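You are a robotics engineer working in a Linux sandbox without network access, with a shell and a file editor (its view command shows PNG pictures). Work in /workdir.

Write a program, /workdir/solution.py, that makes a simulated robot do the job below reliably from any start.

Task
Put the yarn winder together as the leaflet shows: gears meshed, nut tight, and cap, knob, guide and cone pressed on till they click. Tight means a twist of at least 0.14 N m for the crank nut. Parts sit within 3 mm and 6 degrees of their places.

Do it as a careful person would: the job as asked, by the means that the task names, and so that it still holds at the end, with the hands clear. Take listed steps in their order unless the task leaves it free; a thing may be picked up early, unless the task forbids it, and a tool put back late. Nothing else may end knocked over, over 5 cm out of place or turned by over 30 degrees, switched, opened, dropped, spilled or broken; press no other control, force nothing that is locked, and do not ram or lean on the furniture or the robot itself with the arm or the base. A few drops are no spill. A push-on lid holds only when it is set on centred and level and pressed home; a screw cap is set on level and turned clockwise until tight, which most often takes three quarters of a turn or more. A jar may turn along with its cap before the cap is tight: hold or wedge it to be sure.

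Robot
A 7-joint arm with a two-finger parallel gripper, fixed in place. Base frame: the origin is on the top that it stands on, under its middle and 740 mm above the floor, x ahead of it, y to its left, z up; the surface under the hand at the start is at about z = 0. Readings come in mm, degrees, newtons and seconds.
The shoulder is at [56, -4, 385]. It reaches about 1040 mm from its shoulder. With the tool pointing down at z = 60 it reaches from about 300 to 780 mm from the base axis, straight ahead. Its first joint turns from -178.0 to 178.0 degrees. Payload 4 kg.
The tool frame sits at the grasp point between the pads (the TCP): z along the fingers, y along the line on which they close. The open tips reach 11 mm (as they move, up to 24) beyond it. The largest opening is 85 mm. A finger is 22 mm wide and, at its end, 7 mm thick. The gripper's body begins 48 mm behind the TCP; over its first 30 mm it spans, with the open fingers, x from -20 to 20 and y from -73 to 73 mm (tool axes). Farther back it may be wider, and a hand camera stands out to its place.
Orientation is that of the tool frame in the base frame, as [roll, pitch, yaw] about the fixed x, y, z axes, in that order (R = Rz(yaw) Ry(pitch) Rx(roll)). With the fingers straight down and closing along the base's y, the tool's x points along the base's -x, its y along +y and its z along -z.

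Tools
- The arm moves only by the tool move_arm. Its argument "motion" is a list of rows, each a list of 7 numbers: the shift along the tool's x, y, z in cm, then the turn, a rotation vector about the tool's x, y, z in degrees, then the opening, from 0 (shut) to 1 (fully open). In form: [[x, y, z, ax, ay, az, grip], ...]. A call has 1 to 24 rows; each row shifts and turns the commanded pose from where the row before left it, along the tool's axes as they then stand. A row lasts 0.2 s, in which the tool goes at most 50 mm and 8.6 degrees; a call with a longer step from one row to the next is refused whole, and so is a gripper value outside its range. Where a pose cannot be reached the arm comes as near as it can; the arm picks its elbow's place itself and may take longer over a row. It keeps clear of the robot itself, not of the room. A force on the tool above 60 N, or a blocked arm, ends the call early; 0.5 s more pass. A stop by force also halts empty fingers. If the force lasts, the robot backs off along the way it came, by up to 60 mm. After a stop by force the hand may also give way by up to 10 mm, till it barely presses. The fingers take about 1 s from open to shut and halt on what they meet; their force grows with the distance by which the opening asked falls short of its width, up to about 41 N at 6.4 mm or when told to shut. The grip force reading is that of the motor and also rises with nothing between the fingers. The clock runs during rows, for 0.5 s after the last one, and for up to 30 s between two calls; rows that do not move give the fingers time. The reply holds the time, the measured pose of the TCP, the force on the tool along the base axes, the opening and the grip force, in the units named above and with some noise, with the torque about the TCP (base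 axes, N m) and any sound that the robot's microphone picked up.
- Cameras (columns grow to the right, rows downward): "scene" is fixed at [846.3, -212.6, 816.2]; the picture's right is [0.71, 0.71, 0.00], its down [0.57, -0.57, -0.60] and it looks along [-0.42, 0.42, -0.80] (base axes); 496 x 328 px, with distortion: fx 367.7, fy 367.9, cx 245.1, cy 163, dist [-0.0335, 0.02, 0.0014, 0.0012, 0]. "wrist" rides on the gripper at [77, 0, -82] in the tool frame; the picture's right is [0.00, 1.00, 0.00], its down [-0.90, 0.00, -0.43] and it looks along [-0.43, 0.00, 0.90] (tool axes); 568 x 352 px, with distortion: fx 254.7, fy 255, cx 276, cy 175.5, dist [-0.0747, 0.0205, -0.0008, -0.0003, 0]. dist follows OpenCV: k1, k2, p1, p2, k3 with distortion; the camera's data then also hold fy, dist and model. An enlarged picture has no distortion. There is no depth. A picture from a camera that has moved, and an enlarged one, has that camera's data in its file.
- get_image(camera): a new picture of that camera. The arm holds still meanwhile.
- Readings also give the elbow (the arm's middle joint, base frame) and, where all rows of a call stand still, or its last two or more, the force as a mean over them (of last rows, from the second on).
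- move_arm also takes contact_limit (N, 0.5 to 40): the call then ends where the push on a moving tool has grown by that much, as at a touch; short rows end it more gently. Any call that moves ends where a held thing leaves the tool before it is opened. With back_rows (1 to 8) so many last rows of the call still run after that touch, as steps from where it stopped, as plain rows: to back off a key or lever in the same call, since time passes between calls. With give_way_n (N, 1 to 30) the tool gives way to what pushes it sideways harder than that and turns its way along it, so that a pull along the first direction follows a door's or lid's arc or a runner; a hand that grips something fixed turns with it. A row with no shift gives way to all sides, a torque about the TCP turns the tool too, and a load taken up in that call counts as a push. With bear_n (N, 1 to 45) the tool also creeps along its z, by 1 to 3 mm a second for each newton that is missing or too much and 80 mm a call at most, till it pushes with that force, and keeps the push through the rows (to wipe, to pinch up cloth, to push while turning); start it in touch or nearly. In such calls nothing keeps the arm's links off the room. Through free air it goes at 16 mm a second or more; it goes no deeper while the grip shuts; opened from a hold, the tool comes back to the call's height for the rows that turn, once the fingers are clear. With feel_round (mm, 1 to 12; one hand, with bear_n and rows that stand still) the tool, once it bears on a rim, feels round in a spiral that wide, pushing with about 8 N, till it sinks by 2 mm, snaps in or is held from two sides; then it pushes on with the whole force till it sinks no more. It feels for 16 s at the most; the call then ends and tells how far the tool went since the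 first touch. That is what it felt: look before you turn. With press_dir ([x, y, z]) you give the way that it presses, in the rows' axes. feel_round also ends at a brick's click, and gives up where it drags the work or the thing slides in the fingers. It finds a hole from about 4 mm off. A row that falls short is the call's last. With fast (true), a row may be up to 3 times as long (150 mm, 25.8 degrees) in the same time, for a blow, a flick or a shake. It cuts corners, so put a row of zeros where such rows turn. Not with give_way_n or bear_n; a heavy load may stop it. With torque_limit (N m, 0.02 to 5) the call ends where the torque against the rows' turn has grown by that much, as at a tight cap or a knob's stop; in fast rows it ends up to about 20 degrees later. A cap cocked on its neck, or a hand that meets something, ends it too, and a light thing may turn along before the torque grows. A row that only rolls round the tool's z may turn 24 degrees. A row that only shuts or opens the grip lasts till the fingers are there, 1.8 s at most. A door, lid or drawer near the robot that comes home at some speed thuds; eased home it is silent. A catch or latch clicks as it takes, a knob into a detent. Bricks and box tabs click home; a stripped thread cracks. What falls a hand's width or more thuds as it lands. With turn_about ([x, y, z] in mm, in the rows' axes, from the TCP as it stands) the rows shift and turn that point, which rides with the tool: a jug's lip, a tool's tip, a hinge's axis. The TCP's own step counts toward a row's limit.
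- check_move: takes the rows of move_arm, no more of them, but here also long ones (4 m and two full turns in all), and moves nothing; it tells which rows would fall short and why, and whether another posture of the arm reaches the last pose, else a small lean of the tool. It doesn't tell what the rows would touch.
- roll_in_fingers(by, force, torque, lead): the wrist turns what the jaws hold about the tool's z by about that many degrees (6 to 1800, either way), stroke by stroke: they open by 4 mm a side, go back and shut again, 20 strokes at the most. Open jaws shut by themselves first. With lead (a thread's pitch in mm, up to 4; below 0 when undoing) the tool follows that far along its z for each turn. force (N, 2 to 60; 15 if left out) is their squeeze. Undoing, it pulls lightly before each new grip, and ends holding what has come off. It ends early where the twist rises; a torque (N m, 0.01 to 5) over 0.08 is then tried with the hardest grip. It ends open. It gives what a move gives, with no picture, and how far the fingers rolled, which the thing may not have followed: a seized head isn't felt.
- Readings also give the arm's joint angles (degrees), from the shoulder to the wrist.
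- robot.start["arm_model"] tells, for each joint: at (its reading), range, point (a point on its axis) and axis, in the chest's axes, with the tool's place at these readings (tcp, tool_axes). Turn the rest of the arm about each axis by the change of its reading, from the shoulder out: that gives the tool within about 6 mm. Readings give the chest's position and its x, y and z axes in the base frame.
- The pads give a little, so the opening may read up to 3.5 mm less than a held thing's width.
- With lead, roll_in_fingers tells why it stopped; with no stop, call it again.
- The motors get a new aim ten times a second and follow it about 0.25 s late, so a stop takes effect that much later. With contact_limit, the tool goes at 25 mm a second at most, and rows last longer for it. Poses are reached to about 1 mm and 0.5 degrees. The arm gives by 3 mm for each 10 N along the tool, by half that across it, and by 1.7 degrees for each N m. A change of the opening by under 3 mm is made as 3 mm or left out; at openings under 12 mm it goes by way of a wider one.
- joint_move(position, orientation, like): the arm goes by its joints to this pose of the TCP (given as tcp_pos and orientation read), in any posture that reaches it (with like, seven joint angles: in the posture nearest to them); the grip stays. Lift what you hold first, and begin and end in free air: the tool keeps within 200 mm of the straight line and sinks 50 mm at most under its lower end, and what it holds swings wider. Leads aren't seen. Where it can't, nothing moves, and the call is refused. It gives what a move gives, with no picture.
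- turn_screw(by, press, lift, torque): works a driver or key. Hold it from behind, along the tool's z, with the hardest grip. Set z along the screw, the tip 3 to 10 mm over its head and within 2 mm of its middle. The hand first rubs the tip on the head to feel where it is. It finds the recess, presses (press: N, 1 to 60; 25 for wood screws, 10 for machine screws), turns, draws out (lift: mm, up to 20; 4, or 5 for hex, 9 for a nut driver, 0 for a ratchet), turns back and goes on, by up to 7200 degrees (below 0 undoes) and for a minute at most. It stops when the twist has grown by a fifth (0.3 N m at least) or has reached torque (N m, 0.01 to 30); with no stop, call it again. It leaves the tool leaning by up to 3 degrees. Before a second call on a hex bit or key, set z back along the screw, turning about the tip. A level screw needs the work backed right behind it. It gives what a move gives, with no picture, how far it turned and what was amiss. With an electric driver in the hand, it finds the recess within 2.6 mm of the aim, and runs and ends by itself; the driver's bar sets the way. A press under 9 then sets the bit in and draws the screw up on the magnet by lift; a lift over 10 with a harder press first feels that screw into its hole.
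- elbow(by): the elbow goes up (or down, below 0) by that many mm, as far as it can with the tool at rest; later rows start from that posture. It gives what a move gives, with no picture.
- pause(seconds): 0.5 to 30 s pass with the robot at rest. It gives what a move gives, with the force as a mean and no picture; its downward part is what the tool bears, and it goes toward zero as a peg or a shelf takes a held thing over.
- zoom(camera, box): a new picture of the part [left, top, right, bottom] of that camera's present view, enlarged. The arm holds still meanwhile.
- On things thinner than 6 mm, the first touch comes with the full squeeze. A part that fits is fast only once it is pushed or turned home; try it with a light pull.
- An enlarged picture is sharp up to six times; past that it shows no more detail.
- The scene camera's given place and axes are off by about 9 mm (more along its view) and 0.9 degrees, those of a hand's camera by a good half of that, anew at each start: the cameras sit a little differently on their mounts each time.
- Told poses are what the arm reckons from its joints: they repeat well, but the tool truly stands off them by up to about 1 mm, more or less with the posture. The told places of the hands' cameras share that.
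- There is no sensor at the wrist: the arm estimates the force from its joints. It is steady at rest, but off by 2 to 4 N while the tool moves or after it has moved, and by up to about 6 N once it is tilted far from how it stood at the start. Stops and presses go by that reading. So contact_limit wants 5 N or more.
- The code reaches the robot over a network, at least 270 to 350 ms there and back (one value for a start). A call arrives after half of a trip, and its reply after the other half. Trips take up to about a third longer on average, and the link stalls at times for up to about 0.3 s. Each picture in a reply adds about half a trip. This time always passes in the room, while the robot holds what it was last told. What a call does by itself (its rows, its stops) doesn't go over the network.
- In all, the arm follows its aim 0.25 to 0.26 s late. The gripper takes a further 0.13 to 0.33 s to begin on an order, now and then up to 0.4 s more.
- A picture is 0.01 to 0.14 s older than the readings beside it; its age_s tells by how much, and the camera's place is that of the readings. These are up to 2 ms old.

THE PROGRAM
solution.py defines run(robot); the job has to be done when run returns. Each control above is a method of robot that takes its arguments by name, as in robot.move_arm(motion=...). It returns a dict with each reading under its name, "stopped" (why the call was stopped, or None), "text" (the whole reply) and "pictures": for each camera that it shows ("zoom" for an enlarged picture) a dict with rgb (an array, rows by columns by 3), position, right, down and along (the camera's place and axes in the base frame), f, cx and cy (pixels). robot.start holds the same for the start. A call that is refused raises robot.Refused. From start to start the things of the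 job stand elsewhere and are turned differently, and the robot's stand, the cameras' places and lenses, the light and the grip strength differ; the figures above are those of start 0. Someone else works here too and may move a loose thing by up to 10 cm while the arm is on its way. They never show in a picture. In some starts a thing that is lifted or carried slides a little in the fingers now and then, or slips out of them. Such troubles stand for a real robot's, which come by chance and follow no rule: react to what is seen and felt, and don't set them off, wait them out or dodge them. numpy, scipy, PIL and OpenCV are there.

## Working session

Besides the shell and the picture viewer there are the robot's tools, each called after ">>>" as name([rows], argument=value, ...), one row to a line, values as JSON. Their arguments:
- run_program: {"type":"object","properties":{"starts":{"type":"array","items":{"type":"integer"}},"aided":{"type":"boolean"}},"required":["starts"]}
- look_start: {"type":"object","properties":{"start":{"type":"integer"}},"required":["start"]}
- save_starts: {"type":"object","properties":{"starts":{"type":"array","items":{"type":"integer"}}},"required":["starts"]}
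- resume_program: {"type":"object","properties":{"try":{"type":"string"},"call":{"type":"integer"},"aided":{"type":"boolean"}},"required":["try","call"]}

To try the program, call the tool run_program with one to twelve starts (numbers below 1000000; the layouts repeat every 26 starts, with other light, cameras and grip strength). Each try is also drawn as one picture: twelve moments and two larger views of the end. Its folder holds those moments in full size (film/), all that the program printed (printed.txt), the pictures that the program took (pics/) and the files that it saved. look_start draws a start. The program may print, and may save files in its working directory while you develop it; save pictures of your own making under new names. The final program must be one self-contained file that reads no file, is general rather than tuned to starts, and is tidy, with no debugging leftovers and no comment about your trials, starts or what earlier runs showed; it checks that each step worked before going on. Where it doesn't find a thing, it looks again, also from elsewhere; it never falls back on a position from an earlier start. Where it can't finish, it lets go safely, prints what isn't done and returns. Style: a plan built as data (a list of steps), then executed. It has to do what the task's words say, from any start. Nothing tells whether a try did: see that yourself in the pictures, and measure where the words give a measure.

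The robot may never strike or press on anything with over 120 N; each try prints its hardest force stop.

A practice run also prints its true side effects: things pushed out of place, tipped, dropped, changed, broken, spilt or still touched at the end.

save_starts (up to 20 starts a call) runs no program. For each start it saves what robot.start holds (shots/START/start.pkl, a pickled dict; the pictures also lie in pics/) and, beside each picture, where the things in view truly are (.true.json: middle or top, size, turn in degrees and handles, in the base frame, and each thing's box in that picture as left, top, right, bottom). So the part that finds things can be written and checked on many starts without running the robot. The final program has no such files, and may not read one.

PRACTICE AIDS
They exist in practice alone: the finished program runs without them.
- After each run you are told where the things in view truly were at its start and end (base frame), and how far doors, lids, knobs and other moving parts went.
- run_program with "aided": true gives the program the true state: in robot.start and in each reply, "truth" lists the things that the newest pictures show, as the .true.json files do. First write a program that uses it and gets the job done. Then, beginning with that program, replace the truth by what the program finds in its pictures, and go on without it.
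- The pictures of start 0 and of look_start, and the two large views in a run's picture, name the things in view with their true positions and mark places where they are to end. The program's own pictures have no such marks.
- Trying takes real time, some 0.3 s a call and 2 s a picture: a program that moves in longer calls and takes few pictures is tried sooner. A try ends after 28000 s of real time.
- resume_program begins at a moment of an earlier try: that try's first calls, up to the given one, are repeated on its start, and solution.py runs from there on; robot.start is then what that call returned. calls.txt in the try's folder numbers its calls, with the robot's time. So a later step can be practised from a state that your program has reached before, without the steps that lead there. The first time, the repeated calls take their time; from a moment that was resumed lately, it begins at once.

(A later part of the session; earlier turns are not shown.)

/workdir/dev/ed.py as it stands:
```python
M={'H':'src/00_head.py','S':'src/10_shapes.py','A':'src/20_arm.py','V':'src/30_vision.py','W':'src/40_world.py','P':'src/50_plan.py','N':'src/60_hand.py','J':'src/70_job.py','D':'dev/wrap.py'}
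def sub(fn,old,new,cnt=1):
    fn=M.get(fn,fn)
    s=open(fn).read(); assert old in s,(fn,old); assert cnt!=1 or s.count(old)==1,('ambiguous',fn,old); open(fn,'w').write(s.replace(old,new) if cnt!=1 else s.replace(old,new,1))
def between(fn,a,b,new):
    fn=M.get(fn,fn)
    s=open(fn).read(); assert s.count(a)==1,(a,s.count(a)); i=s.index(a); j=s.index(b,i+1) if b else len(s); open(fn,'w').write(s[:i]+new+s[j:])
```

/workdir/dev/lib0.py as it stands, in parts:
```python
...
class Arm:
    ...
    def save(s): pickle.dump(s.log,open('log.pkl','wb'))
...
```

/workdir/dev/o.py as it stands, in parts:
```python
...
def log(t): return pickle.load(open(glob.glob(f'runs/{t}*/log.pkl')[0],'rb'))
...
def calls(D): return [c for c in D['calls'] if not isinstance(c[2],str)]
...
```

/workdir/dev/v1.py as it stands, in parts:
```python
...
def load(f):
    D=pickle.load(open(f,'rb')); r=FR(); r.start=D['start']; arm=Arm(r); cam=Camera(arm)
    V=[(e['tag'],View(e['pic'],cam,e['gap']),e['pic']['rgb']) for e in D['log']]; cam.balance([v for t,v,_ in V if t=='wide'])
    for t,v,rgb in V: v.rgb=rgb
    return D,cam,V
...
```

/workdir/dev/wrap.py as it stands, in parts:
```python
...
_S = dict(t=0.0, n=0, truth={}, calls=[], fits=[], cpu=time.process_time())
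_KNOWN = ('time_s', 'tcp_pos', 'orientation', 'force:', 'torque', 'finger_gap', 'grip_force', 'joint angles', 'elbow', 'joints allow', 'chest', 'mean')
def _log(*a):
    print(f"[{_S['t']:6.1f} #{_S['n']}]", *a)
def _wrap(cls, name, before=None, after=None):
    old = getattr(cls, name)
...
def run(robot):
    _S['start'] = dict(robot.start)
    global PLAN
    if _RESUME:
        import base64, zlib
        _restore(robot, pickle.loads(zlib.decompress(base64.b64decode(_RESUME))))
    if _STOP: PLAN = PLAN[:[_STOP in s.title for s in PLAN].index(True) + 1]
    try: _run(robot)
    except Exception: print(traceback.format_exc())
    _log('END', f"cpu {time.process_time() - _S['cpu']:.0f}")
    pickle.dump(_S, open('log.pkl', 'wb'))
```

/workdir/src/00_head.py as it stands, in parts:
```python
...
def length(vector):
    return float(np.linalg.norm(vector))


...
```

```bash
cd /workdir && cat src/50_plan.py src/60_hand.py
```

```text
# ------------------------------------------------------------------------------------- planning

STANDOFF = 55.0
PLAY = 9.0
SLANTS = (0, 18, 36, 45, 54, 63, 72, 90, 108, 126, 144)
WIDE_BERTH = (16, 14)
SIGHT = turn(0, -15, 0) @ UP
LOOK_AXES = np.array([pointing(yaw, tilt) @ turn(0, 0, roll) @ DOWN for tilt in (0, 15, 30, 45, 60)
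                      for yaw in range(0, 360, 30 if tilt else 360) for roll in range(0, 360, 20)])


@functools.cache
def hand_clouds(gap):
    """Points on the fingertips, and points on the rest of the hand, in the tool's frame."""
    solids = fingers(gap) + WRIST
    clouds = [np.vstack([solid.surface(step) for solid in some]) for some, step in ((solids[:4], 4), (solids[4:], 10))]
    return [cloud[np.min([solid.distance(cloud) for solid in solids], 0) > -1] for cloud in clouds]


@dataclass
class Holds:
    """Ways to hold a part at one width: the tool's poses in the part's frame, and their costs."""
    width: float
    poses: np.ndarray
    costs: np.ndarray


@functools.cache
def side_holds(part, slants):
    """The holds across the part's round stretch, with the hand slanting from its axis within these bounds."""
    grip, found = part.grip, []
    tip = fingertip(grip.width)
    axis = np.outer(np.arange(grip.low, grip.high, 0.5), UP)
    for slant, depth, rise in itertools.product(SLANTS, (-3, 0, 2, 4, 8, 13), (0, 4, 10, 26, 46)):
        axes = turn(0, slant, 0) @ DOWN
        height = grip.low + rise - depth * axes[2, 2] + 11 * abs(axes[2, 0])
        pose = frame(UP * height, axes) @ frame(UP * (depth - tip))
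        across, _, along = carry(inverse(pose), axis).T
        held = (np.abs(across) < 10) & (along < tip - 1) & (along > tip - 36)
        if held.sum() >= 12 and slants[0] <= slant <= slants[1] and (slant or not depth):
            cost = 0.3 * rise + max(0, 20 - held.sum() / 2) + 3 * max(0, 0.25 * grip.width - (tip - along[held]).mean())
            for flip, price in ((180, 0), (0, 25)) if slant else ((0, 0),):
                found += [(spun(grip.axis, angle) @ spun(pose, flip), cost + price) for angle in range(0, 360, 15)]
    return Holds(grip.width, np.reshape([pose for pose, _ in found], (-1, 4, 4)), np.array([cost for _, cost in found]))


@functools.cache
def end_holds(part):
    """The holds with a pad on each end of the part."""
    span = part.grip.ends
    found = [(frame(UP * span / 2, turn(0, 0, angle) @ turn(side, 0, 0)) @ frame((aside, 0, 5 - fingertip(span))), abs(aside))
             for angle in range(0, 360, 10) for side in (-90, 90) for aside in (-7, -4, 0, 4, 7)]
    return Holds(span, *map(np.array, zip(*found)))


def strain(poses):
    """How awkward it is for the arm to work at each pose; infinite where it cannot."""
    costs = np.full(len(poses), np.inf)
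    tilts = np.degrees(np.arccos(np.clip(-poses[:, 2, 2], -1, 1)))
    poses, tilts = poses[tilts < 80], tilts[(chosen := tilts < 80)]
    if chosen.any():
        raised = poses + frame(UP * 60) - frame()
        spare = np.min([leeway(joints_for(some)) for some in (poses, poses @ frame(-UP * STANDOFF), raised)], 0)
        costs[chosen] = np.where(spare < 0, np.inf, np.maximum(15 - spare, 0) + (tilts / 16) ** 2 + 30 * np.abs(poses[:, 2, 1]))
    return costs


def effort(poses, joints):
    """The cost of the time that the arm takes from these joint angles to each pose."""
    return 0.05 * np.abs(joints_for(poses) - joints).max(1)


def crowding(poses, opening, room):
    """How close the open hand comes to other things at each pose; infinite where it may touch."""
    tips, body = hand_clouds(opening)
    costs = np.zeros(len(poses))
    for cloud, aside, above, price in ((tips, 2, 1.3, np.inf), (body, 8, 5, np.inf), (body - UP * STANDOFF, 8, 5, np.inf),
                                       (tips, 4, 1.3, 25), (tips, 8, 1.3, 8), (body, 16, 12, 10)):
        left = np.isfinite(costs)
        costs[left] += np.where(room.clears(poses[left], cloud, aside, above), 0, price)
    return costs


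def fouling(part, holds, opening):
    """Infinite for each hold in which the open hand would meet the part itself."""
    costs = np.zeros(len(holds))
    for cloud, margin in zip(hand_clouds(opening), (1.2, 6)):
        points = cloud[cloud[:, 2] > -170] @ holds[:, :3, :3].transpose(0, 2, 1) + holds[:, None, :3, 3]
        for solid in part.shape.solids:
            costs[solid.distance(points).min(1) < margin] = np.inf
    return costs


def cheapest(costs, further, count=1):
    """The `count` least of the finite sums of `costs` and `further(indices)`, as indices and sums.

    `further` is slow and never below zero, so it is reckoned only as far as it can matter.
    """
    order = np.argsort(costs)[:np.isfinite(costs).sum()]
    sums = np.full(len(costs), np.inf)
    for start in range(0, len(order), 100):
        batch = order[start:start + 100]
        if (sums <= costs[batch[0]]).sum() >= count:
            break
        sums[batch] = costs[batch] + further(batch)
    best = np.argsort(sums)[:min(count, np.isfinite(sums).sum())]
    return best, sums[best]


@dataclass
class Transfer:
    """A hold on a part, at some width, and the poses to take the part from and to."""
    part: Thing
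    width: float
    hold: np.ndarray
    source: np.ndarray
    target: np.ndarray
    cost: float


def picks(part, pose, holds, room, joints, count):
    """The best of the holds for taking the part where it is."""
    poses, opening = pose @ holds.poses, holds.width + PLAY

    def further(some):
        costs = crowding(poses[some], opening, room)
        costs[np.isfinite(costs)] += fouling(part, holds.poses[some[np.isfinite(costs)]], opening)
        return costs

    best, costs = cheapest(holds.costs + strain(poses) + effort(poses, joints), further, count)
    return Holds(holds.width, holds.poses[best], costs)


def transfer(part, pose, holds, targets, wishes, room):
    """The best pair of a hold and a target for the part at `pose`, or None."""
    if not len(holds.poses):
        return None
    poses = (targets @ holds.poses[:, None]).reshape(-1, 4, 4)
    starts = np.repeat(joints_for(pose @ holds.poses), len(targets), 0)
    best, costs = cheapest((holds.costs[:, None] + wishes).ravel() + strain(poses),
                           lambda some: effort(poses[some], starts[some]) + crowding(poses[some], holds.width + PLAY, room))
    if not len(best):
        return None
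    hold, target = divmod(best[0], len(targets))
    return Transfer(part, holds.width, holds.poses[hold], pose, targets[target], costs[0])


def parking(part, near, room):
    """Poses in which the part can be left on free table and taken up again easily, and their costs."""
    spots = grid(16, SHOULDER[:2] - (300, 700), (1000, 1400)).reshape(-1, 3)
    spare = room.space(spots) - part.shape.radius
    costs = (0.03 * np.linalg.norm(spots - near, axis=1) + 0.4 * np.maximum(80 - spare, 0)
             + 0.3 * np.maximum(np.abs(np.linalg.norm(spots - SHOULDER * (1, 1, 0), axis=1) - 490) - 80, 0))
    costs[spare < 25] = np.inf
    targets, wishes = [], []
    for _ in range(3):
        spot, cost = spots[costs.argmin()], costs.min()
        costs[np.linalg.norm(spots - spot, axis=1) < 120] = np.inf
        for tilt in (rest.tilts[0] for rest in part.rests if not rest.floor and rest is not UPSIDE_DOWN):
            for away, roll in itertools.product(range(-150, 181, 30) if tilt else (0,), range(0, 360, 15)):
                axes = pointing(heading(SHOULDER - spot) + away, tilt) @ turn(0, 0, roll) @ part.grip.axis[:3, :3].T
                targets.append(shifted(part.laid(axes), spot))
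                wishes.append(cost + 0.8 * angle_between(axes[:, 2], UP) + (0.3 * abs(abs(away) - 75) if tilt else 0))
    return np.array(targets), np.array(wishes)


def layings(part, pose, room, joints):
    """Transfers that lay the part elsewhere on the table: the best first, and each unlike those before."""
    targets, wishes = parking(part, carry(pose, part.shape.middle), room)
    kinds = [side_holds(part, (0, 72)), side_holds(part, (73, 180))] + ([end_holds(part)] if part.grip.ends else [])
    choices = [picks(part, pose, holds, room, joints, 60) for holds in kinds]
    last = pose
    while True:
        wishes[(np.linalg.norm((targets - last)[:, :3, 3], axis=1) < 50) & (targets[:, :3, 2] @ last[:3, 2] > 0.8)] = np.inf
        plans = [plan for holds in choices if (plan := transfer(part, pose, holds, targets, wishes, room))]
        if not plans:
            return
        plan = min(plans, key=lambda plan: plan.cost)
        last = plan.target
        yield plan


def viewpoint(point, distance, wish, camera, joints, room, blockers):
    """The best pose from which to look at the point; `wish` prices the ways back to the camera and the joints."""
    axes = np.tile(LOOK_AXES, (3, 1, 1))
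    stretch = np.repeat([1.0, 1.25, 1.6], len(LOOK_AXES))
    eyes = point - axes @ SIGHT * distance * stretch[:, None]
    poses = np.tile(frame(), (len(axes), 1, 1))
    poses[:, :3, :3], poses[:, :3, 3] = axes, eyes - axes @ camera.place[:3, 3]
    costs = strain(poses) + effort(poses, joints) + 40 * (stretch - 1) + wish(-axes @ SIGHT, joints_for(poses))
    cloud = np.vstack(hand_clouds(45))

    def further(some):
        hidden = np.any([solid.hides(eyes[some], point + UP * 4) for solid in blockers], 0)
        return 60 * hidden + np.where(room.clears(poses[some], cloud, 24, 24), 0, np.inf)

    best, _ = cheapest(costs, further)
    if not len(best):
        raise Setback('there is no place to look from')
    return poses[best[0]]


def sweep(start, end, step=1.5):
    """Joint angles from `start` to `end`, at most `step` apart."""
    return np.linspace(start, end, 2 + int(np.abs(end - start).max() / step))


def route(start, joints, goal, cloud, room):
    """The lowest clear way: poses to pass before going by the joints, and poses to pass after that."""
    ends = []
    for pose in (start, goal):
        raised = np.array([shifted(pose, UP * rise) for rise in range(0, 330, 10)])
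        ends.append(raised[room.clears(raised, cloud, *WIDE_BERTH).argmax()])
    for pull, rise in itertools.product((0, 0.5, 1), (0, 20, 45, 80, 130, 200, 280)):
        level = min(end[2, 3] for end in ends) + rise
        highs = [shifted(end, UP * max(0, level - end[2, 3])) for end in ends]
        outs = [(high[:3, 3] - SHOULDER) * (1, 1, 0) for high in highs]
        inner = [shifted(high, pull * (unit(out) * 360 - out)) for high, out in zip(highs, outs)]
        legs = np.array([pose for high, near in zip(highs, inner) for pose in [high] + line(high, near, 20)])
        first, last = joints_for(inner)
        stays = length(inner[0][:3, 3] - start[:3, 3]) < 1
        way = np.vstack([legs, poses_at(sweep(joints if stays else first, last))])
        if leeway(joints_for(legs)).min() > -4 and room.clears(way, cloud, *WIDE_BERTH).all():
            return [] if stays else [highs[0], inner[0]], [inner[1], highs[1], goal]
    raise Setback('there is no clear way for the hand')


# ----------------------------------------------------------------------------------------- hand

HOVER = 16.0
NEAR = 230.0
SLIDES = [(0.5, 0.5, 0.3, 0.5, 2, 0.5), (3, 0.5, 3, 0.5, 6, 0.5)]


class Hand:
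    """Moves about the room, looks at things, and takes and leaves parts."""

    def __init__(self, robot):
        self.arm = Arm(robot)
        self.camera = Camera(self.arm)
        self.world = World(self.camera)
        self.load = None
        self.rays = {}

    @property
    def load_pose(self):
        return self.arm.pose @ inverse(self.load.hold)

    def swing(self, joints):
        """Goes by the joints, in pieces that keep the tool near a straight line."""
        start = self.arm.joints
        count = math.ceil(np.abs(joints - start)[:6].max() / 50)
        for share in np.arange(1, count + 1) / count:
            between = start + (joints - start) * share
            try:
                stopped = self.arm.swing(poses_at(between)[0], between)
            except Setback:
                stopped = self.arm.go(*poses_at(sweep(self.arm.joints, between, 6)))
            self.check_way(stopped)

    def check_way(self, stopped):
        if self.load and self.arm.gap < self.load.width / 2:
            part, self.load = self.load.part, None
            self.world.lose(part, self.arm.pose)
            raise Setback(f'the {part.name} slipped out of the fingers')
        if stopped:
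            raise Setback('the hand met something on its way')

    def travel(self, goal, opening=0.0):
        """Goes to the pose by a way that is clear for the hand and its load."""
        arm, room, cloud = self.arm, self.world.room(), np.vstack(hand_clouds(45))
        if self.load:
            cloud = np.vstack([cloud, carry(inverse(self.load.hold), self.load.part.shape.cloud)])
        for _ in range(3):
            before, after = route(arm.aim, arm.joints, goal, cloud, room)
            if before:
                self.check_way(arm.go(*before))
            if not before or abs(arm.joints[2]) < 8:
                break
        self.swing(joints_for(after[0])[0])
        arm.opening = opening
        self.check_way(arm.go(*after[1:]))

    def look_at(self, point, distance, wish, *subjects):
        self.travel(viewpoint(point, distance, wish, self.camera, self.arm.joints, self.world.room(),
                              self.world.solids(*subjects, *self.world.doubted)))

    def look_anew(self, thing, point, distance):
        """Looks at the point from a slant and a side that suit the thing and have not just been used for it."""
        used = self.rays.setdefault(thing, [])
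        face = self.world.poses[thing][:3, :3] @ thing.face if thing in self.world.poses else np.zeros(3)

        def wish(backs, joints):
            slant = np.degrees(np.arccos(np.clip(backs[:, 2], -1, 1)))
            return 0.6 * np.abs(slant - 30) - 40 * backs @ face + sum(35 * (backs @ ray > 0.85) for ray in used[-3:])

        self.look_at(point, distance, wish, thing)
        used.append(unit((self.arm.pose @ self.camera.place)[:3, 3] - point))

    def seek(self, thing):
        """Looks from one place after another until the thing is found."""
        for looks, point in enumerate(self.world.leads(thing)):
            if thing not in self.world.doubted:
                break
            if looks == 3 and thing.grip:
                self.world.fallen.add(thing)
            with contextlib.suppress(Setback):
                self.look_anew(thing, point, 340)
                self.world.glance()
        if thing in self.world.doubted:
            raise Setback(f'the {thing.name} is nowhere to be seen')

    def inspect(self, thing):
        """Measures where the thing lies, from close by."""
        for _ in range(3):
            self.seek(thing)
            middle = self.world.middle(thing)
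            self.look_anew(thing, middle, NEAR)
            self.world.doubted.add(thing)
            self.world.examine(thing, middle)
            self.world.glance()
            if thing not in self.world.doubted and length(self.world.middle(thing) - middle) < 40:
                return
        raise Setback(f'the {thing.name} cannot be made out')

    def approach(self, part, width, hold):
        """Brings the open fingers about the part, following it if it lies a little otherwise."""
        arm, world = self.arm, self.world
        self.travel(world.poses[part] @ hold @ frame(-UP * STANDOFF), width + PLAY)
        find = world.measure(part, world.poses[part], [(2, 2, 0.5, 1.5, 1.5, 3)])
        if find.score < part.sure / 2 or length(carry(find.pose, part.shape.middle) - world.middle(part)) > 3.5:
            raise Setback(f'the {part.name} is not where it was seen')
        world.poses[part] = find.pose
        grasp = find.pose @ hold
        if arm.go(grasp @ frame(-UP * 40)) or arm.feel(grasp, 9, 5):
            self.withdraw()
            raise Setback(f'the fingers met something beside the {part.name}')

    def take(self, plan):
        arm, part = self.arm, plan.part
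        self.approach(part, plan.width, plan.hold)
        arm.jaws(0)
        if not plan.width - 5 < arm.gap < plan.width + 4:
            arm.jaws(plan.width + PLAY)
            self.withdraw()
            raise Setback(f'the fingers did not close on the {part.name}')
        pose = self.world.poses.pop(part)
        self.load = replace(plan, hold=inverse(pose) @ arm.pose, source=pose)
        self.check_way(arm.slide(UP * 24, 8, rest=0))

    def hover(self, target, height):
        """Brings the load to this height over the target, and sees how it lies in the fingers by now."""
        arm, above = self.arm, shifted(target, UP * height)
        self.travel(above @ self.load.hold)
        for _ in range(3):
            find = self.world.measure(self.load.part, self.load_pose, SLIDES, arm.pose[:3, :3])
            if find.score < self.load.part.sure / 2:
                return
            slide = length(find.pose[:3, 3] - self.load_pose[:3, 3])
            self.load.hold = inverse(find.pose) @ arm.pose
            if slide < 3:
                return
            self.check_way(arm.go(above @ self.load.hold))

    def let_go(self, idle):
        """Eases off, opens the fingers and draws them back."""
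        self.arm.bear(1, idle)
        load, self.world.poses[self.load.part], self.load = self.load, self.load_pose, None
        self.arm.jaws(load.width + PLAY)
        self.withdraw()

    def withdraw(self):
        self.arm.slide(-self.arm.aim[:3, 2] * STANDOFF, 11)

    def lower_load(self):
        """Lowers the load until it touches, and leaves it there."""
        part, idle = self.load.part, self.arm.force
        drop = carry(self.load_pose, part.shape.cloud)[:, 2].min() + 8
        self.arm.feel(shifted(self.arm.aim, -UP * drop), 6)
        self.check_way(False)
        self.let_go(idle)
        self.world.fallen.add(part)

    def put_down(self, target):
        self.hover(target, HOVER + 6)
        self.lower_load()

    def park_load(self):
        """Leaves the load on free table, or else where it came from."""
        load, room = self.load, self.world.room()
        plan = transfer(load.part, self.load_pose, Holds(load.width, load.hold[None], np.zeros(1)),
                        *parking(load.part, self.arm.pose[:3, 3], room), room)
        self.put_down(plan.target if plan else load.source)

    def lay(self, plan):
        self.take(plan)
        self.put_down(plan.target)

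    def set_aside(self, part):
        """Moves the part to where it is out of the way. Tells whether that can be done."""
        self.inspect(part)
        plan = next(layings(part, self.world.poses[part], self.world.room(part), self.arm.joints), None)
        if plan:
            self.lay(plan)
        return plan is not None
```

```bash
cd /workdir && cat src/70_job.py
```

```text
# ------------------------------------------------------------------------------------------ job

SPINS = np.arange(0, 360, 15)
NUT_TWIST, NUT_PITCH = 0.2, 1.0
ATTEMPTS = 6
EASY = 80


@dataclass(frozen=True, eq=False)
class Seat:
    """Where a part ends on its host, and how far above that it meets its post.

    `slants` bounds the hand's slant from the part's axis; `wishes` prices the part's SPINS.
    """
    part: Thing
    host: Thing
    place: np.ndarray
    entry: float
    slants: tuple = (0, 0)
    wishes: np.ndarray = field(default_factory=lambda: np.zeros(len(SPINS)))


class Job:
    """The steps of the job. Each checks its result and raises a Setback if that is amiss."""

    def __init__(self, robot):
        self.hand = Hand(robot)
        self.arm, self.camera, self.world = self.hand.arm, self.hand.camera, self.hand.world
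        self.surveys = 0

    def survey(self):
        """Looks over the whole table from high up and finds the base."""
        arm, world = self.arm, self.world
        foot = SHOULDER * (1, 1, 0)
        out = (arm.pose[:3, 3] - foot) * (1, 1, 0)
        high = shifted(arm.aim, UP * max(0, 400 - arm.aim[2, 3]))
        arm.opening = 0.0
        arm.go(high, shifted(high, -unit(out) * max(0, length(out) - 430)))
        spin, side = math.copysign(160, arm.joints[6]), math.copysign(1, out[1])
        views = []
        for bearing in side * (np.array([50, 0, -50]) + (0, 20, -20)[self.surveys % 3]):
            lookout = frame(foot + turn(0, 0, bearing) @ (370, 0, 500), turn(0, 0, bearing + spin) @ DOWN)
            self.hand.swing(joints_for(lookout)[0])
            views.append(self.camera.wide())
        self.surveys += 1
        world.views += views
        self.camera.balance(views)
        find = max((world.recognise(view, BASE, point) for view in views for point in world.sightings(view, BASE)[:2]),
                   key=lambda find: find.score, default=Find())
        if find.score < 0.22:
            raise Setback('the base is nowhere to be seen')
        world.map_out(find.pose)

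    def calibrate(self):
        """Measures the base from three sides, and with that how the camera truly sits on the hand."""
        world, camera, sides = self.world, self.camera, []
        for spin in np.array([110, 0, -110]) * math.copysign(1, self.arm.joints[6]):
            self.hand.look_at(world.middle(BASE), 270, lambda backs, joints: np.abs(joints[:, 6] - spin) + 60 * np.abs(backs[:, 2] - 0.85), BASE)
            world.views.append(camera.wide())
            find = world.recognise(world.views[-1], BASE, world.middle(BASE))
            if find.score > BASE.sure / 2:
                views = [camera.close(carry(find.pose, (x, 0, 25)), 60) for x in (-95, -10, 75)]
                find = fit(BASE, find.pose, views, (10, 10, 10, 1, 1, 3), reaches=(3, 2, 1, 0.6, 0.6))
                if find.score > BASE.sure:
                    sides.append((views, find.pose))
        if len(sides) < 3:
            raise Setback('the base could not be measured from all sides')
        for _ in range(4):
            base, misfit = camera.calibrate([(views[1], pose) for views, pose in sides], LANDMARKS)
            sides = [(views, fit(BASE, base, views, (1.5, 1.5, 1.5, 0.2, 0.2, 0.3), reaches=(2, 1, 0.6, 0.6)).pose)
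                     for views, _ in sides]
        if misfit > 1.5:
            camera.error = frame()
            raise Setback('the views of the base disagree')
        world.map_out(base)

    def find_parts(self):
        self.world.glance()
        if GUIDE in self.world.doubted:
            with contextlib.suppress(Setback):
                self.hand.seek(BLOCK)
        for thing in LOOSE:
            if thing.grip:
                self.hand.seek(thing)

    def clear_base(self):
        """Sets aside every part that lies on the base or against it."""
        world = self.world
        for part in LOOSE:
            if part.grip and part in world.poses and part not in world.fixed:
                feet = carry(inverse(world.poses[BASE]) @ world.poses[part], part.shape.cloud) * (1, 1, 0)
                if PLATE.distance(feet).min() < 8 and not self.hand.set_aside(part):
                    raise Setback(f'the {part.name} cannot be taken off the base')

    def home(self, seat):
        return self.world.poses[seat.host] @ seat.place

    def seating(self, seat, pose, room):
        """The best transfer of the part from the pose to its seat, or None."""
        targets = np.array([spun(self.home(seat), spin) for spin in SPINS])
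        holds = picks(seat.part, pose, side_holds(seat.part, seat.slants), room, self.arm.joints, 300)
        return transfer(seat.part, pose, holds, targets, seat.wishes, room)

    def detour(self, seat, pose, room):
        """The transfer that lays the part where it is easiest to take on to its seat, and what that would then cost."""
        best, least = None, math.inf
        for plan in itertools.islice(layings(seat.part, pose, room, self.arm.joints), 12):
            onward = self.seating(seat, plan.target, room)
            if best is None or onward and onward.cost < least:
                best, least = plan, onward.cost if onward else math.inf
            if least < EASY:
                break
        return best, least

    def choose_transfer(self, seat):
        """Plans how to bring the part to its seat; first moves it, or what hems it in, if that helps."""
        hand, world, part = self.hand, self.world, seat.part
        for attempt in range(4):
            hand.inspect(part)
            pose, room = world.poses[part], world.room(part)
            plan = self.seating(seat, pose, room)
            if plan and (attempt or plan.cost < EASY):
                return plan
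            detour, onward = self.detour(seat, pose, room)
            if plan and plan.cost < onward + 25:
                return plan
            if detour:
                hand.lay(detour)
            elif attempt and world.nearest_part(part):
                hand.set_aside(world.nearest_part(part))
        raise Setback(f'there is no way to take the {part.name}')

    def height(self, seat):
        """How far the load is above its seat."""
        return self.hand.load_pose[2, 3] - self.home(seat)[2, 3]

    def thread(self, seat, target):
        """Lowers the load on to its post, feeling for the hole if need be. Gives the force read in free air."""
        hand, arm = self.hand, self.arm
        for search in (4, 8):
            hand.hover(target, seat.entry + HOVER)
            hand.check_way(arm.go(shifted(target, UP * (seat.entry + 7)) @ hand.load.hold))
            idle = arm.force
            arm.feel(shifted(target, -UP * 1.5) @ hand.load.hold, 8)
            hand.check_way(False)
            if self.height(seat) > seat.entry - 4:
                arm.creep([], 10, idle, feel_round=search)
                hand.check_way(False)
            if self.height(seat) < seat.entry - 4:
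                return idle
            hand.check_way(arm.slide(UP * HOVER, 8, rest=0))
        raise Setback(f'the {seat.part.name} does not go on to its post')

    def height_seen(self, seat):
        """How far above its seat the camera shows the part on its post; infinite if it is not there."""
        world, home = self.world, self.home(seat)
        pose = spun(home, heading(home[:3, :3].T @ world.poses[seat.part][:3, 0]))
        view = world.portrait(seat.part, carry(pose, seat.part.shape.middle))
        find = max((fit(seat.part, shifted(pose, UP * rise), [view], (0.5, 0.5, 4, 0.5, 0.5, 4), world.solids(seat.part))
                    for rise in np.arange(0, seat.entry, 6)), key=lambda find: find.support)
        return find.pose[2, 3] - home[2, 3] if find.score > seat.part.sure / 2 else math.inf

    def release(self, seat, idle):
        """Lets go of the part. Tells whether it is down on its seat, by feel and by sight."""
        felt = self.height(seat)
        self.hand.let_go(idle)
        seen = self.height_seen(seat)
        return seen < 5 and min(seen, felt) < 2

    def mesh(self, seat, idle):
        """Turns a gear to and fro under a light push until its teeth drop between those of its neighbour."""
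        arm = self.arm
        for angle in (8, -16, 20, -24, 28, -32):
            if self.height(seat) < 1.5:
                break
            arm.creep(line(arm.aim, spun(arm.aim, angle), swing=2), 6, idle)
            self.hand.check_way(False)
            arm.feel(shifted(arm.aim, -UP * (self.height(seat) + 1.5)), 8)
        return self.release(seat, idle)

    def press(self, seat, idle):
        """Presses harder and harder until the part clicks, and lets go. Tells whether it has clicked."""
        for force in (14, 20, 26, 32, 38):
            if not self.arm.clicks:
                self.arm.bear(force, idle)
        self.hand.let_go(idle)
        return self.arm.clicks > 0

    def mount(self, seat, fasten):
        hand, world, part = self.hand, self.world, seat.part
        self.clear_base()
        if seat.host is not BASE:
            hand.look_anew(seat.host, world.middle(seat.host), NEAR)
            world.resettle(seat.host)
        plan = self.choose_transfer(seat)
        hand.take(plan)
        self.arm.clicks = 0
        if not fasten(self, seat, self.thread(seat, plan.target)):
            world.lose(part, world.poses[part])
            raise Setback(f'the {part.name} is not home')
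        world.fixed.add(part)

    def tighten(self):
        """Screws the nut down until its twist is reached."""
        hand, arm, world = self.hand, self.arm, self.world
        width = NUT.grip.width
        poses = np.array([frame(UP * (6 + fingertip(width)), turn(0, 0, spin) @ DOWN) for spin in SPINS])
        room = world.room(NUT)
        costs = sum(crowding(world.poses[NUT] @ poses @ spun(frame(), back), width + PLAY, room) for back in (45, 90, 135))
        costs = costs + 0.2 * np.abs(joints_for(world.poses[NUT] @ poses)[:, 6] - 90)
        holds = picks(NUT, world.poses[NUT], Holds(width, poses, costs), room, arm.joints, 1)
        if not len(holds.poses):
            raise Setback('the nut cannot be reached from above')
        hand.approach(NUT, width, holds.poses[0])
        for _ in range(6):
            is_tight = arm.screw(900, NUT_TWIST, NUT_PITCH)
            if 'stopped' in arm.text:
                break
        arm.jaws(width + PLAY)
        hand.withdraw()
        seen = self.height_seen(NUT_HOME)
        if seen < math.inf:
            world.poses[NUT] = shifted(self.home(NUT_HOME), UP * max(seen, 0))
        if not is_tight or seen > 3:
            raise Setback('the nut is not tight')

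    def stand_clear(self):
        """Leaves what may still be in the fingers, and raises the hand."""
        for leave in (self.hand.park_load, self.hand.lower_load):
            with contextlib.suppress(Setback):
                if self.hand.load:
                    leave()
        with contextlib.suppress(Setback):
            self.arm.slide(UP * max(0, 260 - self.arm.aim[2, 3]))

    def attempt(self, step):
        """Does the step, again and again if it meets setbacks. Tells whether it is done."""
        for _ in range(ATTEMPTS):
            try:
                if self.hand.load:
                    self.hand.park_load()
                step.action(self, *step.arguments)
                return True
            except Setback as setback:
                print(f'{step.title}: {setback}')
        return False


@dataclass(frozen=True)
class Step:
    title: str
    action: callable
    arguments: tuple = ()


def mounting(title, fasten, *seat):
    return Step(title, Job.mount, (Seat(*seat), fasten))


def raised(pose, height):
    return pose @ frame(UP * height)


NUT_HOME = Seat(NUT, BASE, raised(CRANK, 42.3), 13.7)

PLAN = [
    Step('survey the table', Job.survey),
    Step('calibrate the camera', Job.calibrate),
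    Step('find the parts', Job.find_parts),
    mounting('put on the small gear', Job.mesh, SMALL_GEAR, BASE, raised(SPINDLE, 18), 32),
    mounting('mesh the idler gear', Job.mesh, IDLER, BASE, raised(AXLE, 18), 34.5),
    mounting('mesh the crank gear', Job.mesh, CRANK_GEAR, BASE, raised(CRANK, 18), 38, (0, 0), 0.2 * np.abs(wrapped(SPINS + 45))),
    mounting('put on the nut', Job.release, NUT, BASE, raised(CRANK, 48.7), 7.3, (0, 45)),
    Step('tighten the nut', Job.tighten),
    mounting('press on the cap', Job.press, CAP, BASE, raised(AXLE, 43.2), 9.3, (0, 45)),
    mounting('press on the knob', Job.press, KNOB, CRANK_GEAR, CRANK_PIN, 16, (0, 72)),
    mounting('press in the guide', Job.press, GUIDE, BASE, raised(SOCKET, 16.7), 19.3, (54, 80), np.where(SPINS % 180, 40, SPINS / 30)),
    mounting('press on the cone', Job.press, CONE, BASE, raised(SPINDLE, 58), 14, (0, 90)),
]


def run(robot):
    job = Job(robot)
    for done, step in enumerate(PLAN):
        if not job.attempt(step):
            print('Not done:', ', '.join(step.title for step in PLAN[done:]))
            break
    job.stand_clear()
```

```bash
cd /workdir && python3 - <<'E'
import sys; sys.path.insert(0,'dev')
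from ed import *
sub('D','''def _log(*a):
    print(f"[{_S['t']:6.1f} #{_S['n']}]", *a)
''','''import builtins
_LINES = []
def _log(*a):
    _LINES.append(' '.join([f"[{_S['t']:6.1f} #{_S['n']}]", *map(str, a)]))
def print(*a):
    _log('PRINT', *a); builtins.print(f"[{_S['t']:.0f}]", *a)
''')
sub('D','''    pickle.dump(_S, open('log.pkl', 'wb'))''','''    builtins.print('END', round(_S['t']))
    open('log.txt', 'w').write('\\n'.join(_LINES) + '\\n')
    pickle.dump(_S, open('log.pkl', 'wb'))''')
E
ls runs | tail -13; grep -h REFUSED runs/022_*/printed.txt | cut -c1-260 | sed 's/^\[[^]]*\]//' | sort | uniq -c | sort -rn | head; grep -c "joint " runs/022_*/printed.txt; cat dev/v4.py | head -40
```

```text
021_start5
022_start0
022_start10
022_start13
022_start14
022_start2
022_start21
022_start23
022_start25
022_start3
022_start4
022_start7
022_start8
      3  REFUSED joint_move was refused: it found no way there; nothing moved
runs/022_start0/printed.txt:55
runs/022_start10/printed.txt:52
runs/022_start13/printed.txt:47
runs/022_start14/printed.txt:38
runs/022_start2/printed.txt:48
runs/022_start21/printed.txt:48
runs/022_start23/printed.txt:52
runs/022_start25/printed.txt:74
runs/022_start3/printed.txt:49
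runs/022_start4/printed.txt:72
runs/022_start7/printed.txt:85
runs/022_start8/printed.txt:80
# offline planner check on survey data
import sys; sys.path.insert(0,'dev')
from v2 import *
import v1
exec(open('src/50_plan.py').read(),v1.__dict__); from v1 import *
def world(f):
    D,cam,V,W,wides=prep(f); c='out/cachew_'+f[9:16]+'.pkl'
    if os.path.exists(c):
        P,W.unknown=pickle.load(open(c,'rb')); W.poses.update({BY[n]:p for n,p in P.items()}); W.doubted=set(); return D,cam,W
    for th in LOOSE:
        best=Find()
        if th is BLOCK:
            for v in wides:
                for p in W.sightings(v,th):
                    if length(p-D['truth']['yarn guide']['centre'])<120: best=max(best,W.recognise(v,th,p),key=lambda a:a.score)
        elif th.name in D['truth']:
            for v in [v for t,v,_ in V if t==th.name]+wides:
                p=np.array(D['truth'][th.name]['centre'])
                if v.shows(p[None])[0] and best.score<.25: best=max(best,W.recognise(v,th,p),key=lambda a:a.score)
            if best.score<.25 and th is not CONE: best=Find(frame(p*(1,1,0)+UP*th.rests[0].floor))
        if best.pose is not None: W.poses[th]=best.pose; W.doubted.discard(th)
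    for v in wides: W.carve(v)
    pickle.dump(({t.name:p for t,p in W.poses.items() if t in LOOSE},W.unknown),open(c,'wb'))
    return D,cam,W
SE=[(SMALL_GEAR,SPINDLE@frame(UP*18),0),(IDLER,AXLE@frame(UP*18),0),(CRANK_GEAR,CRANK@frame(UP*18),0),(NUT,CRANK@frame(UP*48.7),0),(CAP,AXLE@frame(UP*43.2),45),(KNOB,None,72),(GUIDE,SOCKET@frame(UP*16.7),80),(CONE,SPINDLE@frame(UP*58),90)]
def aside(W,th,J):
    room=W.room(th); pose=W.poses[th]; tg=parking(th,W.middle(th),room)
    for H in [side_holds(th,(0,180))]+([end_holds(th)] if th.grip.ends else []):
        T=transfer(th,pose,picks(th,pose,H,room,J,60),*tg,room)
        if T: return T
def tl(p): return round(angle_between(p[:3,2],-UP))
if __name__=='__main__':
  ims=[]
  for f in FILES:
    D,cam,W=world(f); out=[]; t0=time.time(); J=np.array([30,30,0,90,0,60,0.])
    h=W.room().heights; ims.append(cv2.applyColorMap(np.uint8(np.clip(np.where(h<0,0,np.sqrt(np.maximum(h,0))*11+30),0,255)),cv2.COLORMAP_TURBO)[100:740,200:1000][::-2,::-2])
    if CONE in W.poses and PLATE.moved(W.poses[BASE]).distance(carry(W.poses[CONE],CONE.shape.cloud)*(1,1,0)+UP*5).min()<8:
        T=aside(W,CONE,J)
        out.append('ASIDE '+(f'{T.cost:.0f}' if T else 'FAIL'))
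        if T: W.poses[CONE]=T.target
```

```bash
cd /workdir && for s in 4 7 21; do echo "== $s"; f=$(ls -d runs/022_start${s}_* runs/022_start${s} 2>/dev/null | head -1); grep -n -B7 -m1 "no clear way" $f/printed.txt | cut -c1-200; done; du -sh runs; df -h /workdir | tail -1
```

```text
== 4
263-[ 611.6 #223]     move_ 3  [187.1 473.4 234.7] tilt 15 F [-0.3  0.6  0.1] g 0.0  
264-[ 611.6 #225] recognise crank knob [208.6 491.2   8.5] s=0.83 sup=35 at [210.4 489.8   8.6] tilt 89.8 err [ 1.4 -0.2 -0.4] ttilt 90
265-[ 611.6 #225] look for crank knob [210.4 489.8   8.6] 230.0
266-[ 618.2 #226]     joint 0  [210.2 509.4 148.1] tilt 15 F [1.1 1.9 1.5] g 0.0 [76 56  1 68  3 71 13] 
267-[ 619.7 #227]     move_ 3  [210.1 509.3 148.1] tilt 15 F [1.  1.8 1.5] g 0.0  
268-[ 619.7 #228] recognise crank knob [210.4 489.8   8.6] s=0.83 sup=34 at [209.9 489.3   8.7] tilt 89.7 err [ 0.9 -0.7 -0.3] ttilt 90
269-[ 619.7 #229] TAKE crank knob cost 34 width 17 tilts 36 54 to [232. 508.   0.] hold [-19.7   0.   33.2]
270:press on the knob: there is no clear way for the hand
== 7
400-[ 848.4 #335]     joint 0  [ 318.7 -388.6  113.6] tilt 42 F [ 0.3  2.1 -1.4] g 0.0 [-44  50  -2 138 -30 -48 112] 
401-[ 850.7 #336]     move_ 3  [ 318.7 -388.7   83.2] tilt 42 F [-1.5  2.7 -0.6] g 41.5  
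402-[ 850.7 #337] measure winding cone s=0.51 sup=74 at [ 327.4 -421.5   34.4] tilt 102.6 err [-0.6  1.5 -1.6] ttilt 94 moved [-0.01, 1.44, -0.14] [ 0.4 -0.3  0.2]
403-[ 852.5 #338]     move_ 2  [ 320.3 -397.6   72.2] tilt 41 F [-0.7  2.3 -1.1] g 41.5  
404-[ 855.0 #339]     move_ 8 {'contact_limit': 9} [ 327.4 -423.3   41.7] tilt 41 F [-2.1  2.7 -1.4] g 41.5  
405-[ 857.1 #340]     move_ 1  [ 327.4 -423.    42.1] tilt 41 F [-2.1  2.9 -0.8] g 36.8  
406-[ 858.8 #341]     move_ 4  [ 327.3 -422.7   66. ] tilt 41 F [ 0.1  1.  -2.6] g 36.8  
407:press on the cone: there is no clear way for the hand
== 21
281-[ 627.9 #234] ===== press in the guide cpu 44
282-[ 627.9 #234] inspect yarn guide
283-[ 627.9 #234] look for yarn guide [ 208.5 -232.9   69.5] 230.0
284-[ 630.8 #235]     joint 0  [ 227.2 -233.2  209.5] tilt 15 F [ 0.6  0.6 -0.8] g 25.5 [-42  23   2 123  14  45  34] 
285-[ 632.9 #236]     move_ 3  [ 227.5 -232.9  209.1] tilt 15 F [ 0.9  0.4 -1. ] g 0.0  
286-[ 632.9 #237] recognise yarn guide [ 208.5 -232.9   69.5] s=0.60 sup=56 at [ 209.5 -232.5   69.5] tilt 0.7 err [-0.5 -0.5  0.5] ttilt 0
287-[ 632.9 #238] TAKE yarn guide cost 70 width 16 tilts 54 54 to [522.8 106.7  16.7] hold [ 9.3  9.3 56.2]
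288:press in the guide: there is no clear way for the hand
2.1G	runs
/dev/vda        252G  3.6G   78G   5% /
```

```bash
cd /workdir && cat > dev/d1.py <<'E'
exec(open('dev/o.py').read())
R=[]
for f in sorted(glob.glob('runs/022_*/log.pkl')):
    D=pickle.load(open(f,'rb')); prev=None
    for c,k,r in calls(D):
        if 'joint angles' not in r: continue
        if prev is not None and c=='move_arm':
            d=length(np.array(r['tcp_pos'])-prev['tcp_pos'])
            if d>10: R.append((d,*prev['joint angles'],*r['joint angles'],r['elbow'][2]))
        prev=r
R=np.array(R); np.save('out/drift.npy',R)
dj=np.abs(R[:,10]-R[:,3]); j4=np.maximum(R[:,4],R[:,11])
for lo,hi in ((0,90),(90,105),(105,115),(115,125),(125,135),(135,150)):
    s=(j4>=lo)&(j4<hi)&(R[:,0]<70)
    print(lo,hi,s.sum(),np.percentile(dj[s]/R[s,0]*55,[50,90,100]).round(1))
s=(R[:,0]<70)
for r in R[s][np.argsort(-dj[s])[:25]]: print(r.round().astype(int))
E
python3 dev/d1.py
```

```text
0 90 350 [ 0.5  2.  14.7]
90 105 149 [0.8 2.9 5.6]
105 115 89 [ 0.8  6.4 21.1]
115 125 110 [ 0.7  5.3 23. ]
125 135 70 [  0.7   6.3 331.5]
135 150 29 [1.3 4.2 7.3]
[ 15 -37  11  -1 135 -84  66 142 -90  46 -92 133 -56  10 116 683]
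[ 69   8  80 -16  32 -26  84  22  -6  83 -34  38 -15  86 117 439]
[ 56   6  44  15 128 -44  14 -39  15  36  26 128 -36  25 -46 725]
[ 55   5  43  13 129 -42  13 -38  14  35  25 128 -35  24 -44 727]
[  40   32   82    4   46   86   18 -105   28   90   -7   29   75   22  -82  383]
[  55   58   79   26  109 -114   89  175   58   80   37  112 -111  100  175  454]
[ 40  11  48   2 114 -68  10 -85   4  55  -8 111 -71   1 -80 627]
[ 24   4  55  -8 111 -71   1 -80  11  51   1 112 -69   9 -84 650]
[  22   18   55   -6  124  109   40 -175   12   59  -14  123  111   48 -175  600]
[  54   38   78  -35  124  126   94 -173   41   78  -43  129  119  102 -175  475]
[ 55 -27  48  -8 117 -44  18 125 -25  40  -1 117 -40  27 122 708]
[  56  -63   71    2  137  -91   53 -145  -67   64    8  137  -77   55 -154  571]
[  55  -54   73    0  130  -90   69 -149  -60   70    6  129  -81   71 -153  531]
[ 40  28  87  -2 131  74  57 140  25  91   3 132  82  55 135 378]
[ 40  55  51   3 119  66  29 -62  56  56   8 118  73  23 -69 618]
[ 55  54  56   9 103  69  18  80  53  49   4 106  65  24  84 659]
[ 55  50  56   4 102  70  19  80  49  49   0 106  65  25  85 661]
[ 45  49  44  -2 105  58  30  94  52  49   3 105  63  24  86 658]
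[ 40 -46  47   6 113  52   9  64 -44  53  10 110  53   4  63 636]
[ 24 -44  53  10 111  53   4  63 -47  50   6 111  53   8  64 657]
[  55  133   85   52  132   43   -6 -154  137   74   48  133   42    5 -152  494]
[ 40 -14  44   3 120  37  27 -16 -13  50   7 121  40  20 -18 654]
[  56   -6   76   -6  112 -101   77  169  -11   75   -2  114  -94   79  169  494]
[ 40  49  51   0 105  67  24  83  50  56   4 102  70  19  80 620]
[  55  138   79   45  130   41    5 -157  141   70   41  130   35   16 -151  527]
```

```bash
cd /workdir && cat > dev/d2.py <<'E'
exec(open('dev/o.py').read())
for f in sorted(glob.glob('runs/022_*/log.pkl')):
    D=pickle.load(open(f,'rb')); prev=None
    for c,k,r in D['calls']:
        if isinstance(r,str):
            print(f, prev['joint angles'], prev['tcp_pos'], '->', np.round(k['like']), np.round(k['position']), r); continue
        if 'joint angles' in r:
            if c=='joint_move' and np.abs(np.array(r['joint angles'])-k['like']).max()>8: print('  off',f[5:17],np.round(prev['joint angles']),np.round(k['like']),np.round(r['joint angles']))
            prev=r
print(D['start']['arm_model'])
E
python3 dev/d2.py | cut -c1-1500
```

```text
runs/022_start0/log.pkl [33.5, 36.6, 5.2, 80.3, -15.5, 56.4, -122.1] [527.5, 336.7, 277.9] -> [  6.  53.   0.  89. -45.  95. 146.] [378. 252. 278.] joint_move was refused: it found no way there; nothing moved
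runs/022_start2/log.pkl [19.1, 78.5, -1.2, 27.0, -34.4, 80.9, -75.6] [656.1, 399.6, 132.5] -> [  3.  79.   0.  39. -47.  92. 128.] [624. 258. 132.] joint_move was refused: it found no way there; nothing moved
runs/022_start23/log.pkl [5.4, 58.6, -4.6, 122.7, -85.2, 40.9, 0.8] [357.0, 267.6, 71.9] -> [-44.  58.   0.  93. -49.  60. 149.] [ 511. -150.  116.] joint_move was refused: it found no way there; nothing moved
  off 022_start25/ [ 37.  29.  -1. 135.   2.  16.  14.] [34. 46.  0. 89.  0. 44. 56.] [ 36.  33.  -1. 125.   1.  22.  23.]
{'at': [-20.92, 20.9, -46.46, 95.21, 15.89, 70.71, 151.05], 'range': [[-175.0, 175.0], [-126.0, 126.0], [-175.0, 175.0], [2.0, 145.0], [-175.0, 175.0], [-117.0, 117.0], [-175.0, 175.0]], 'point': [[60.0, 0.0, -128.3], [58.1, -5.0, 0.0], [125.9, -37.8, 196.6], [193.6, -58.9, 394.8], [363.3, 42.0, 327.7], [450.7, 90.5, 292.8], [450.7, 90.8, 125.3]], 'axis': [[0.0, 0.0, 1.0], [0.3571, 0.9341, 0.0], [-0.3333, 0.1274, -0.9342], [-0.3865, 0.8853, 0.2586], [-0.8261, -0.457, 0.3296], [-0.484, 0.8751, 0.0001], [-0.0006, -0.0005, 1.0]], 'slides': [False, False, False, False, False, False, False], 'tcp': [450.8, 90.8, -16.7], 'tool_axes': [[-1.0, 0.0, -0.0006], [0.0, 1.0, 0.0005], [0.0006, 0.0005, -1.0]]}
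```

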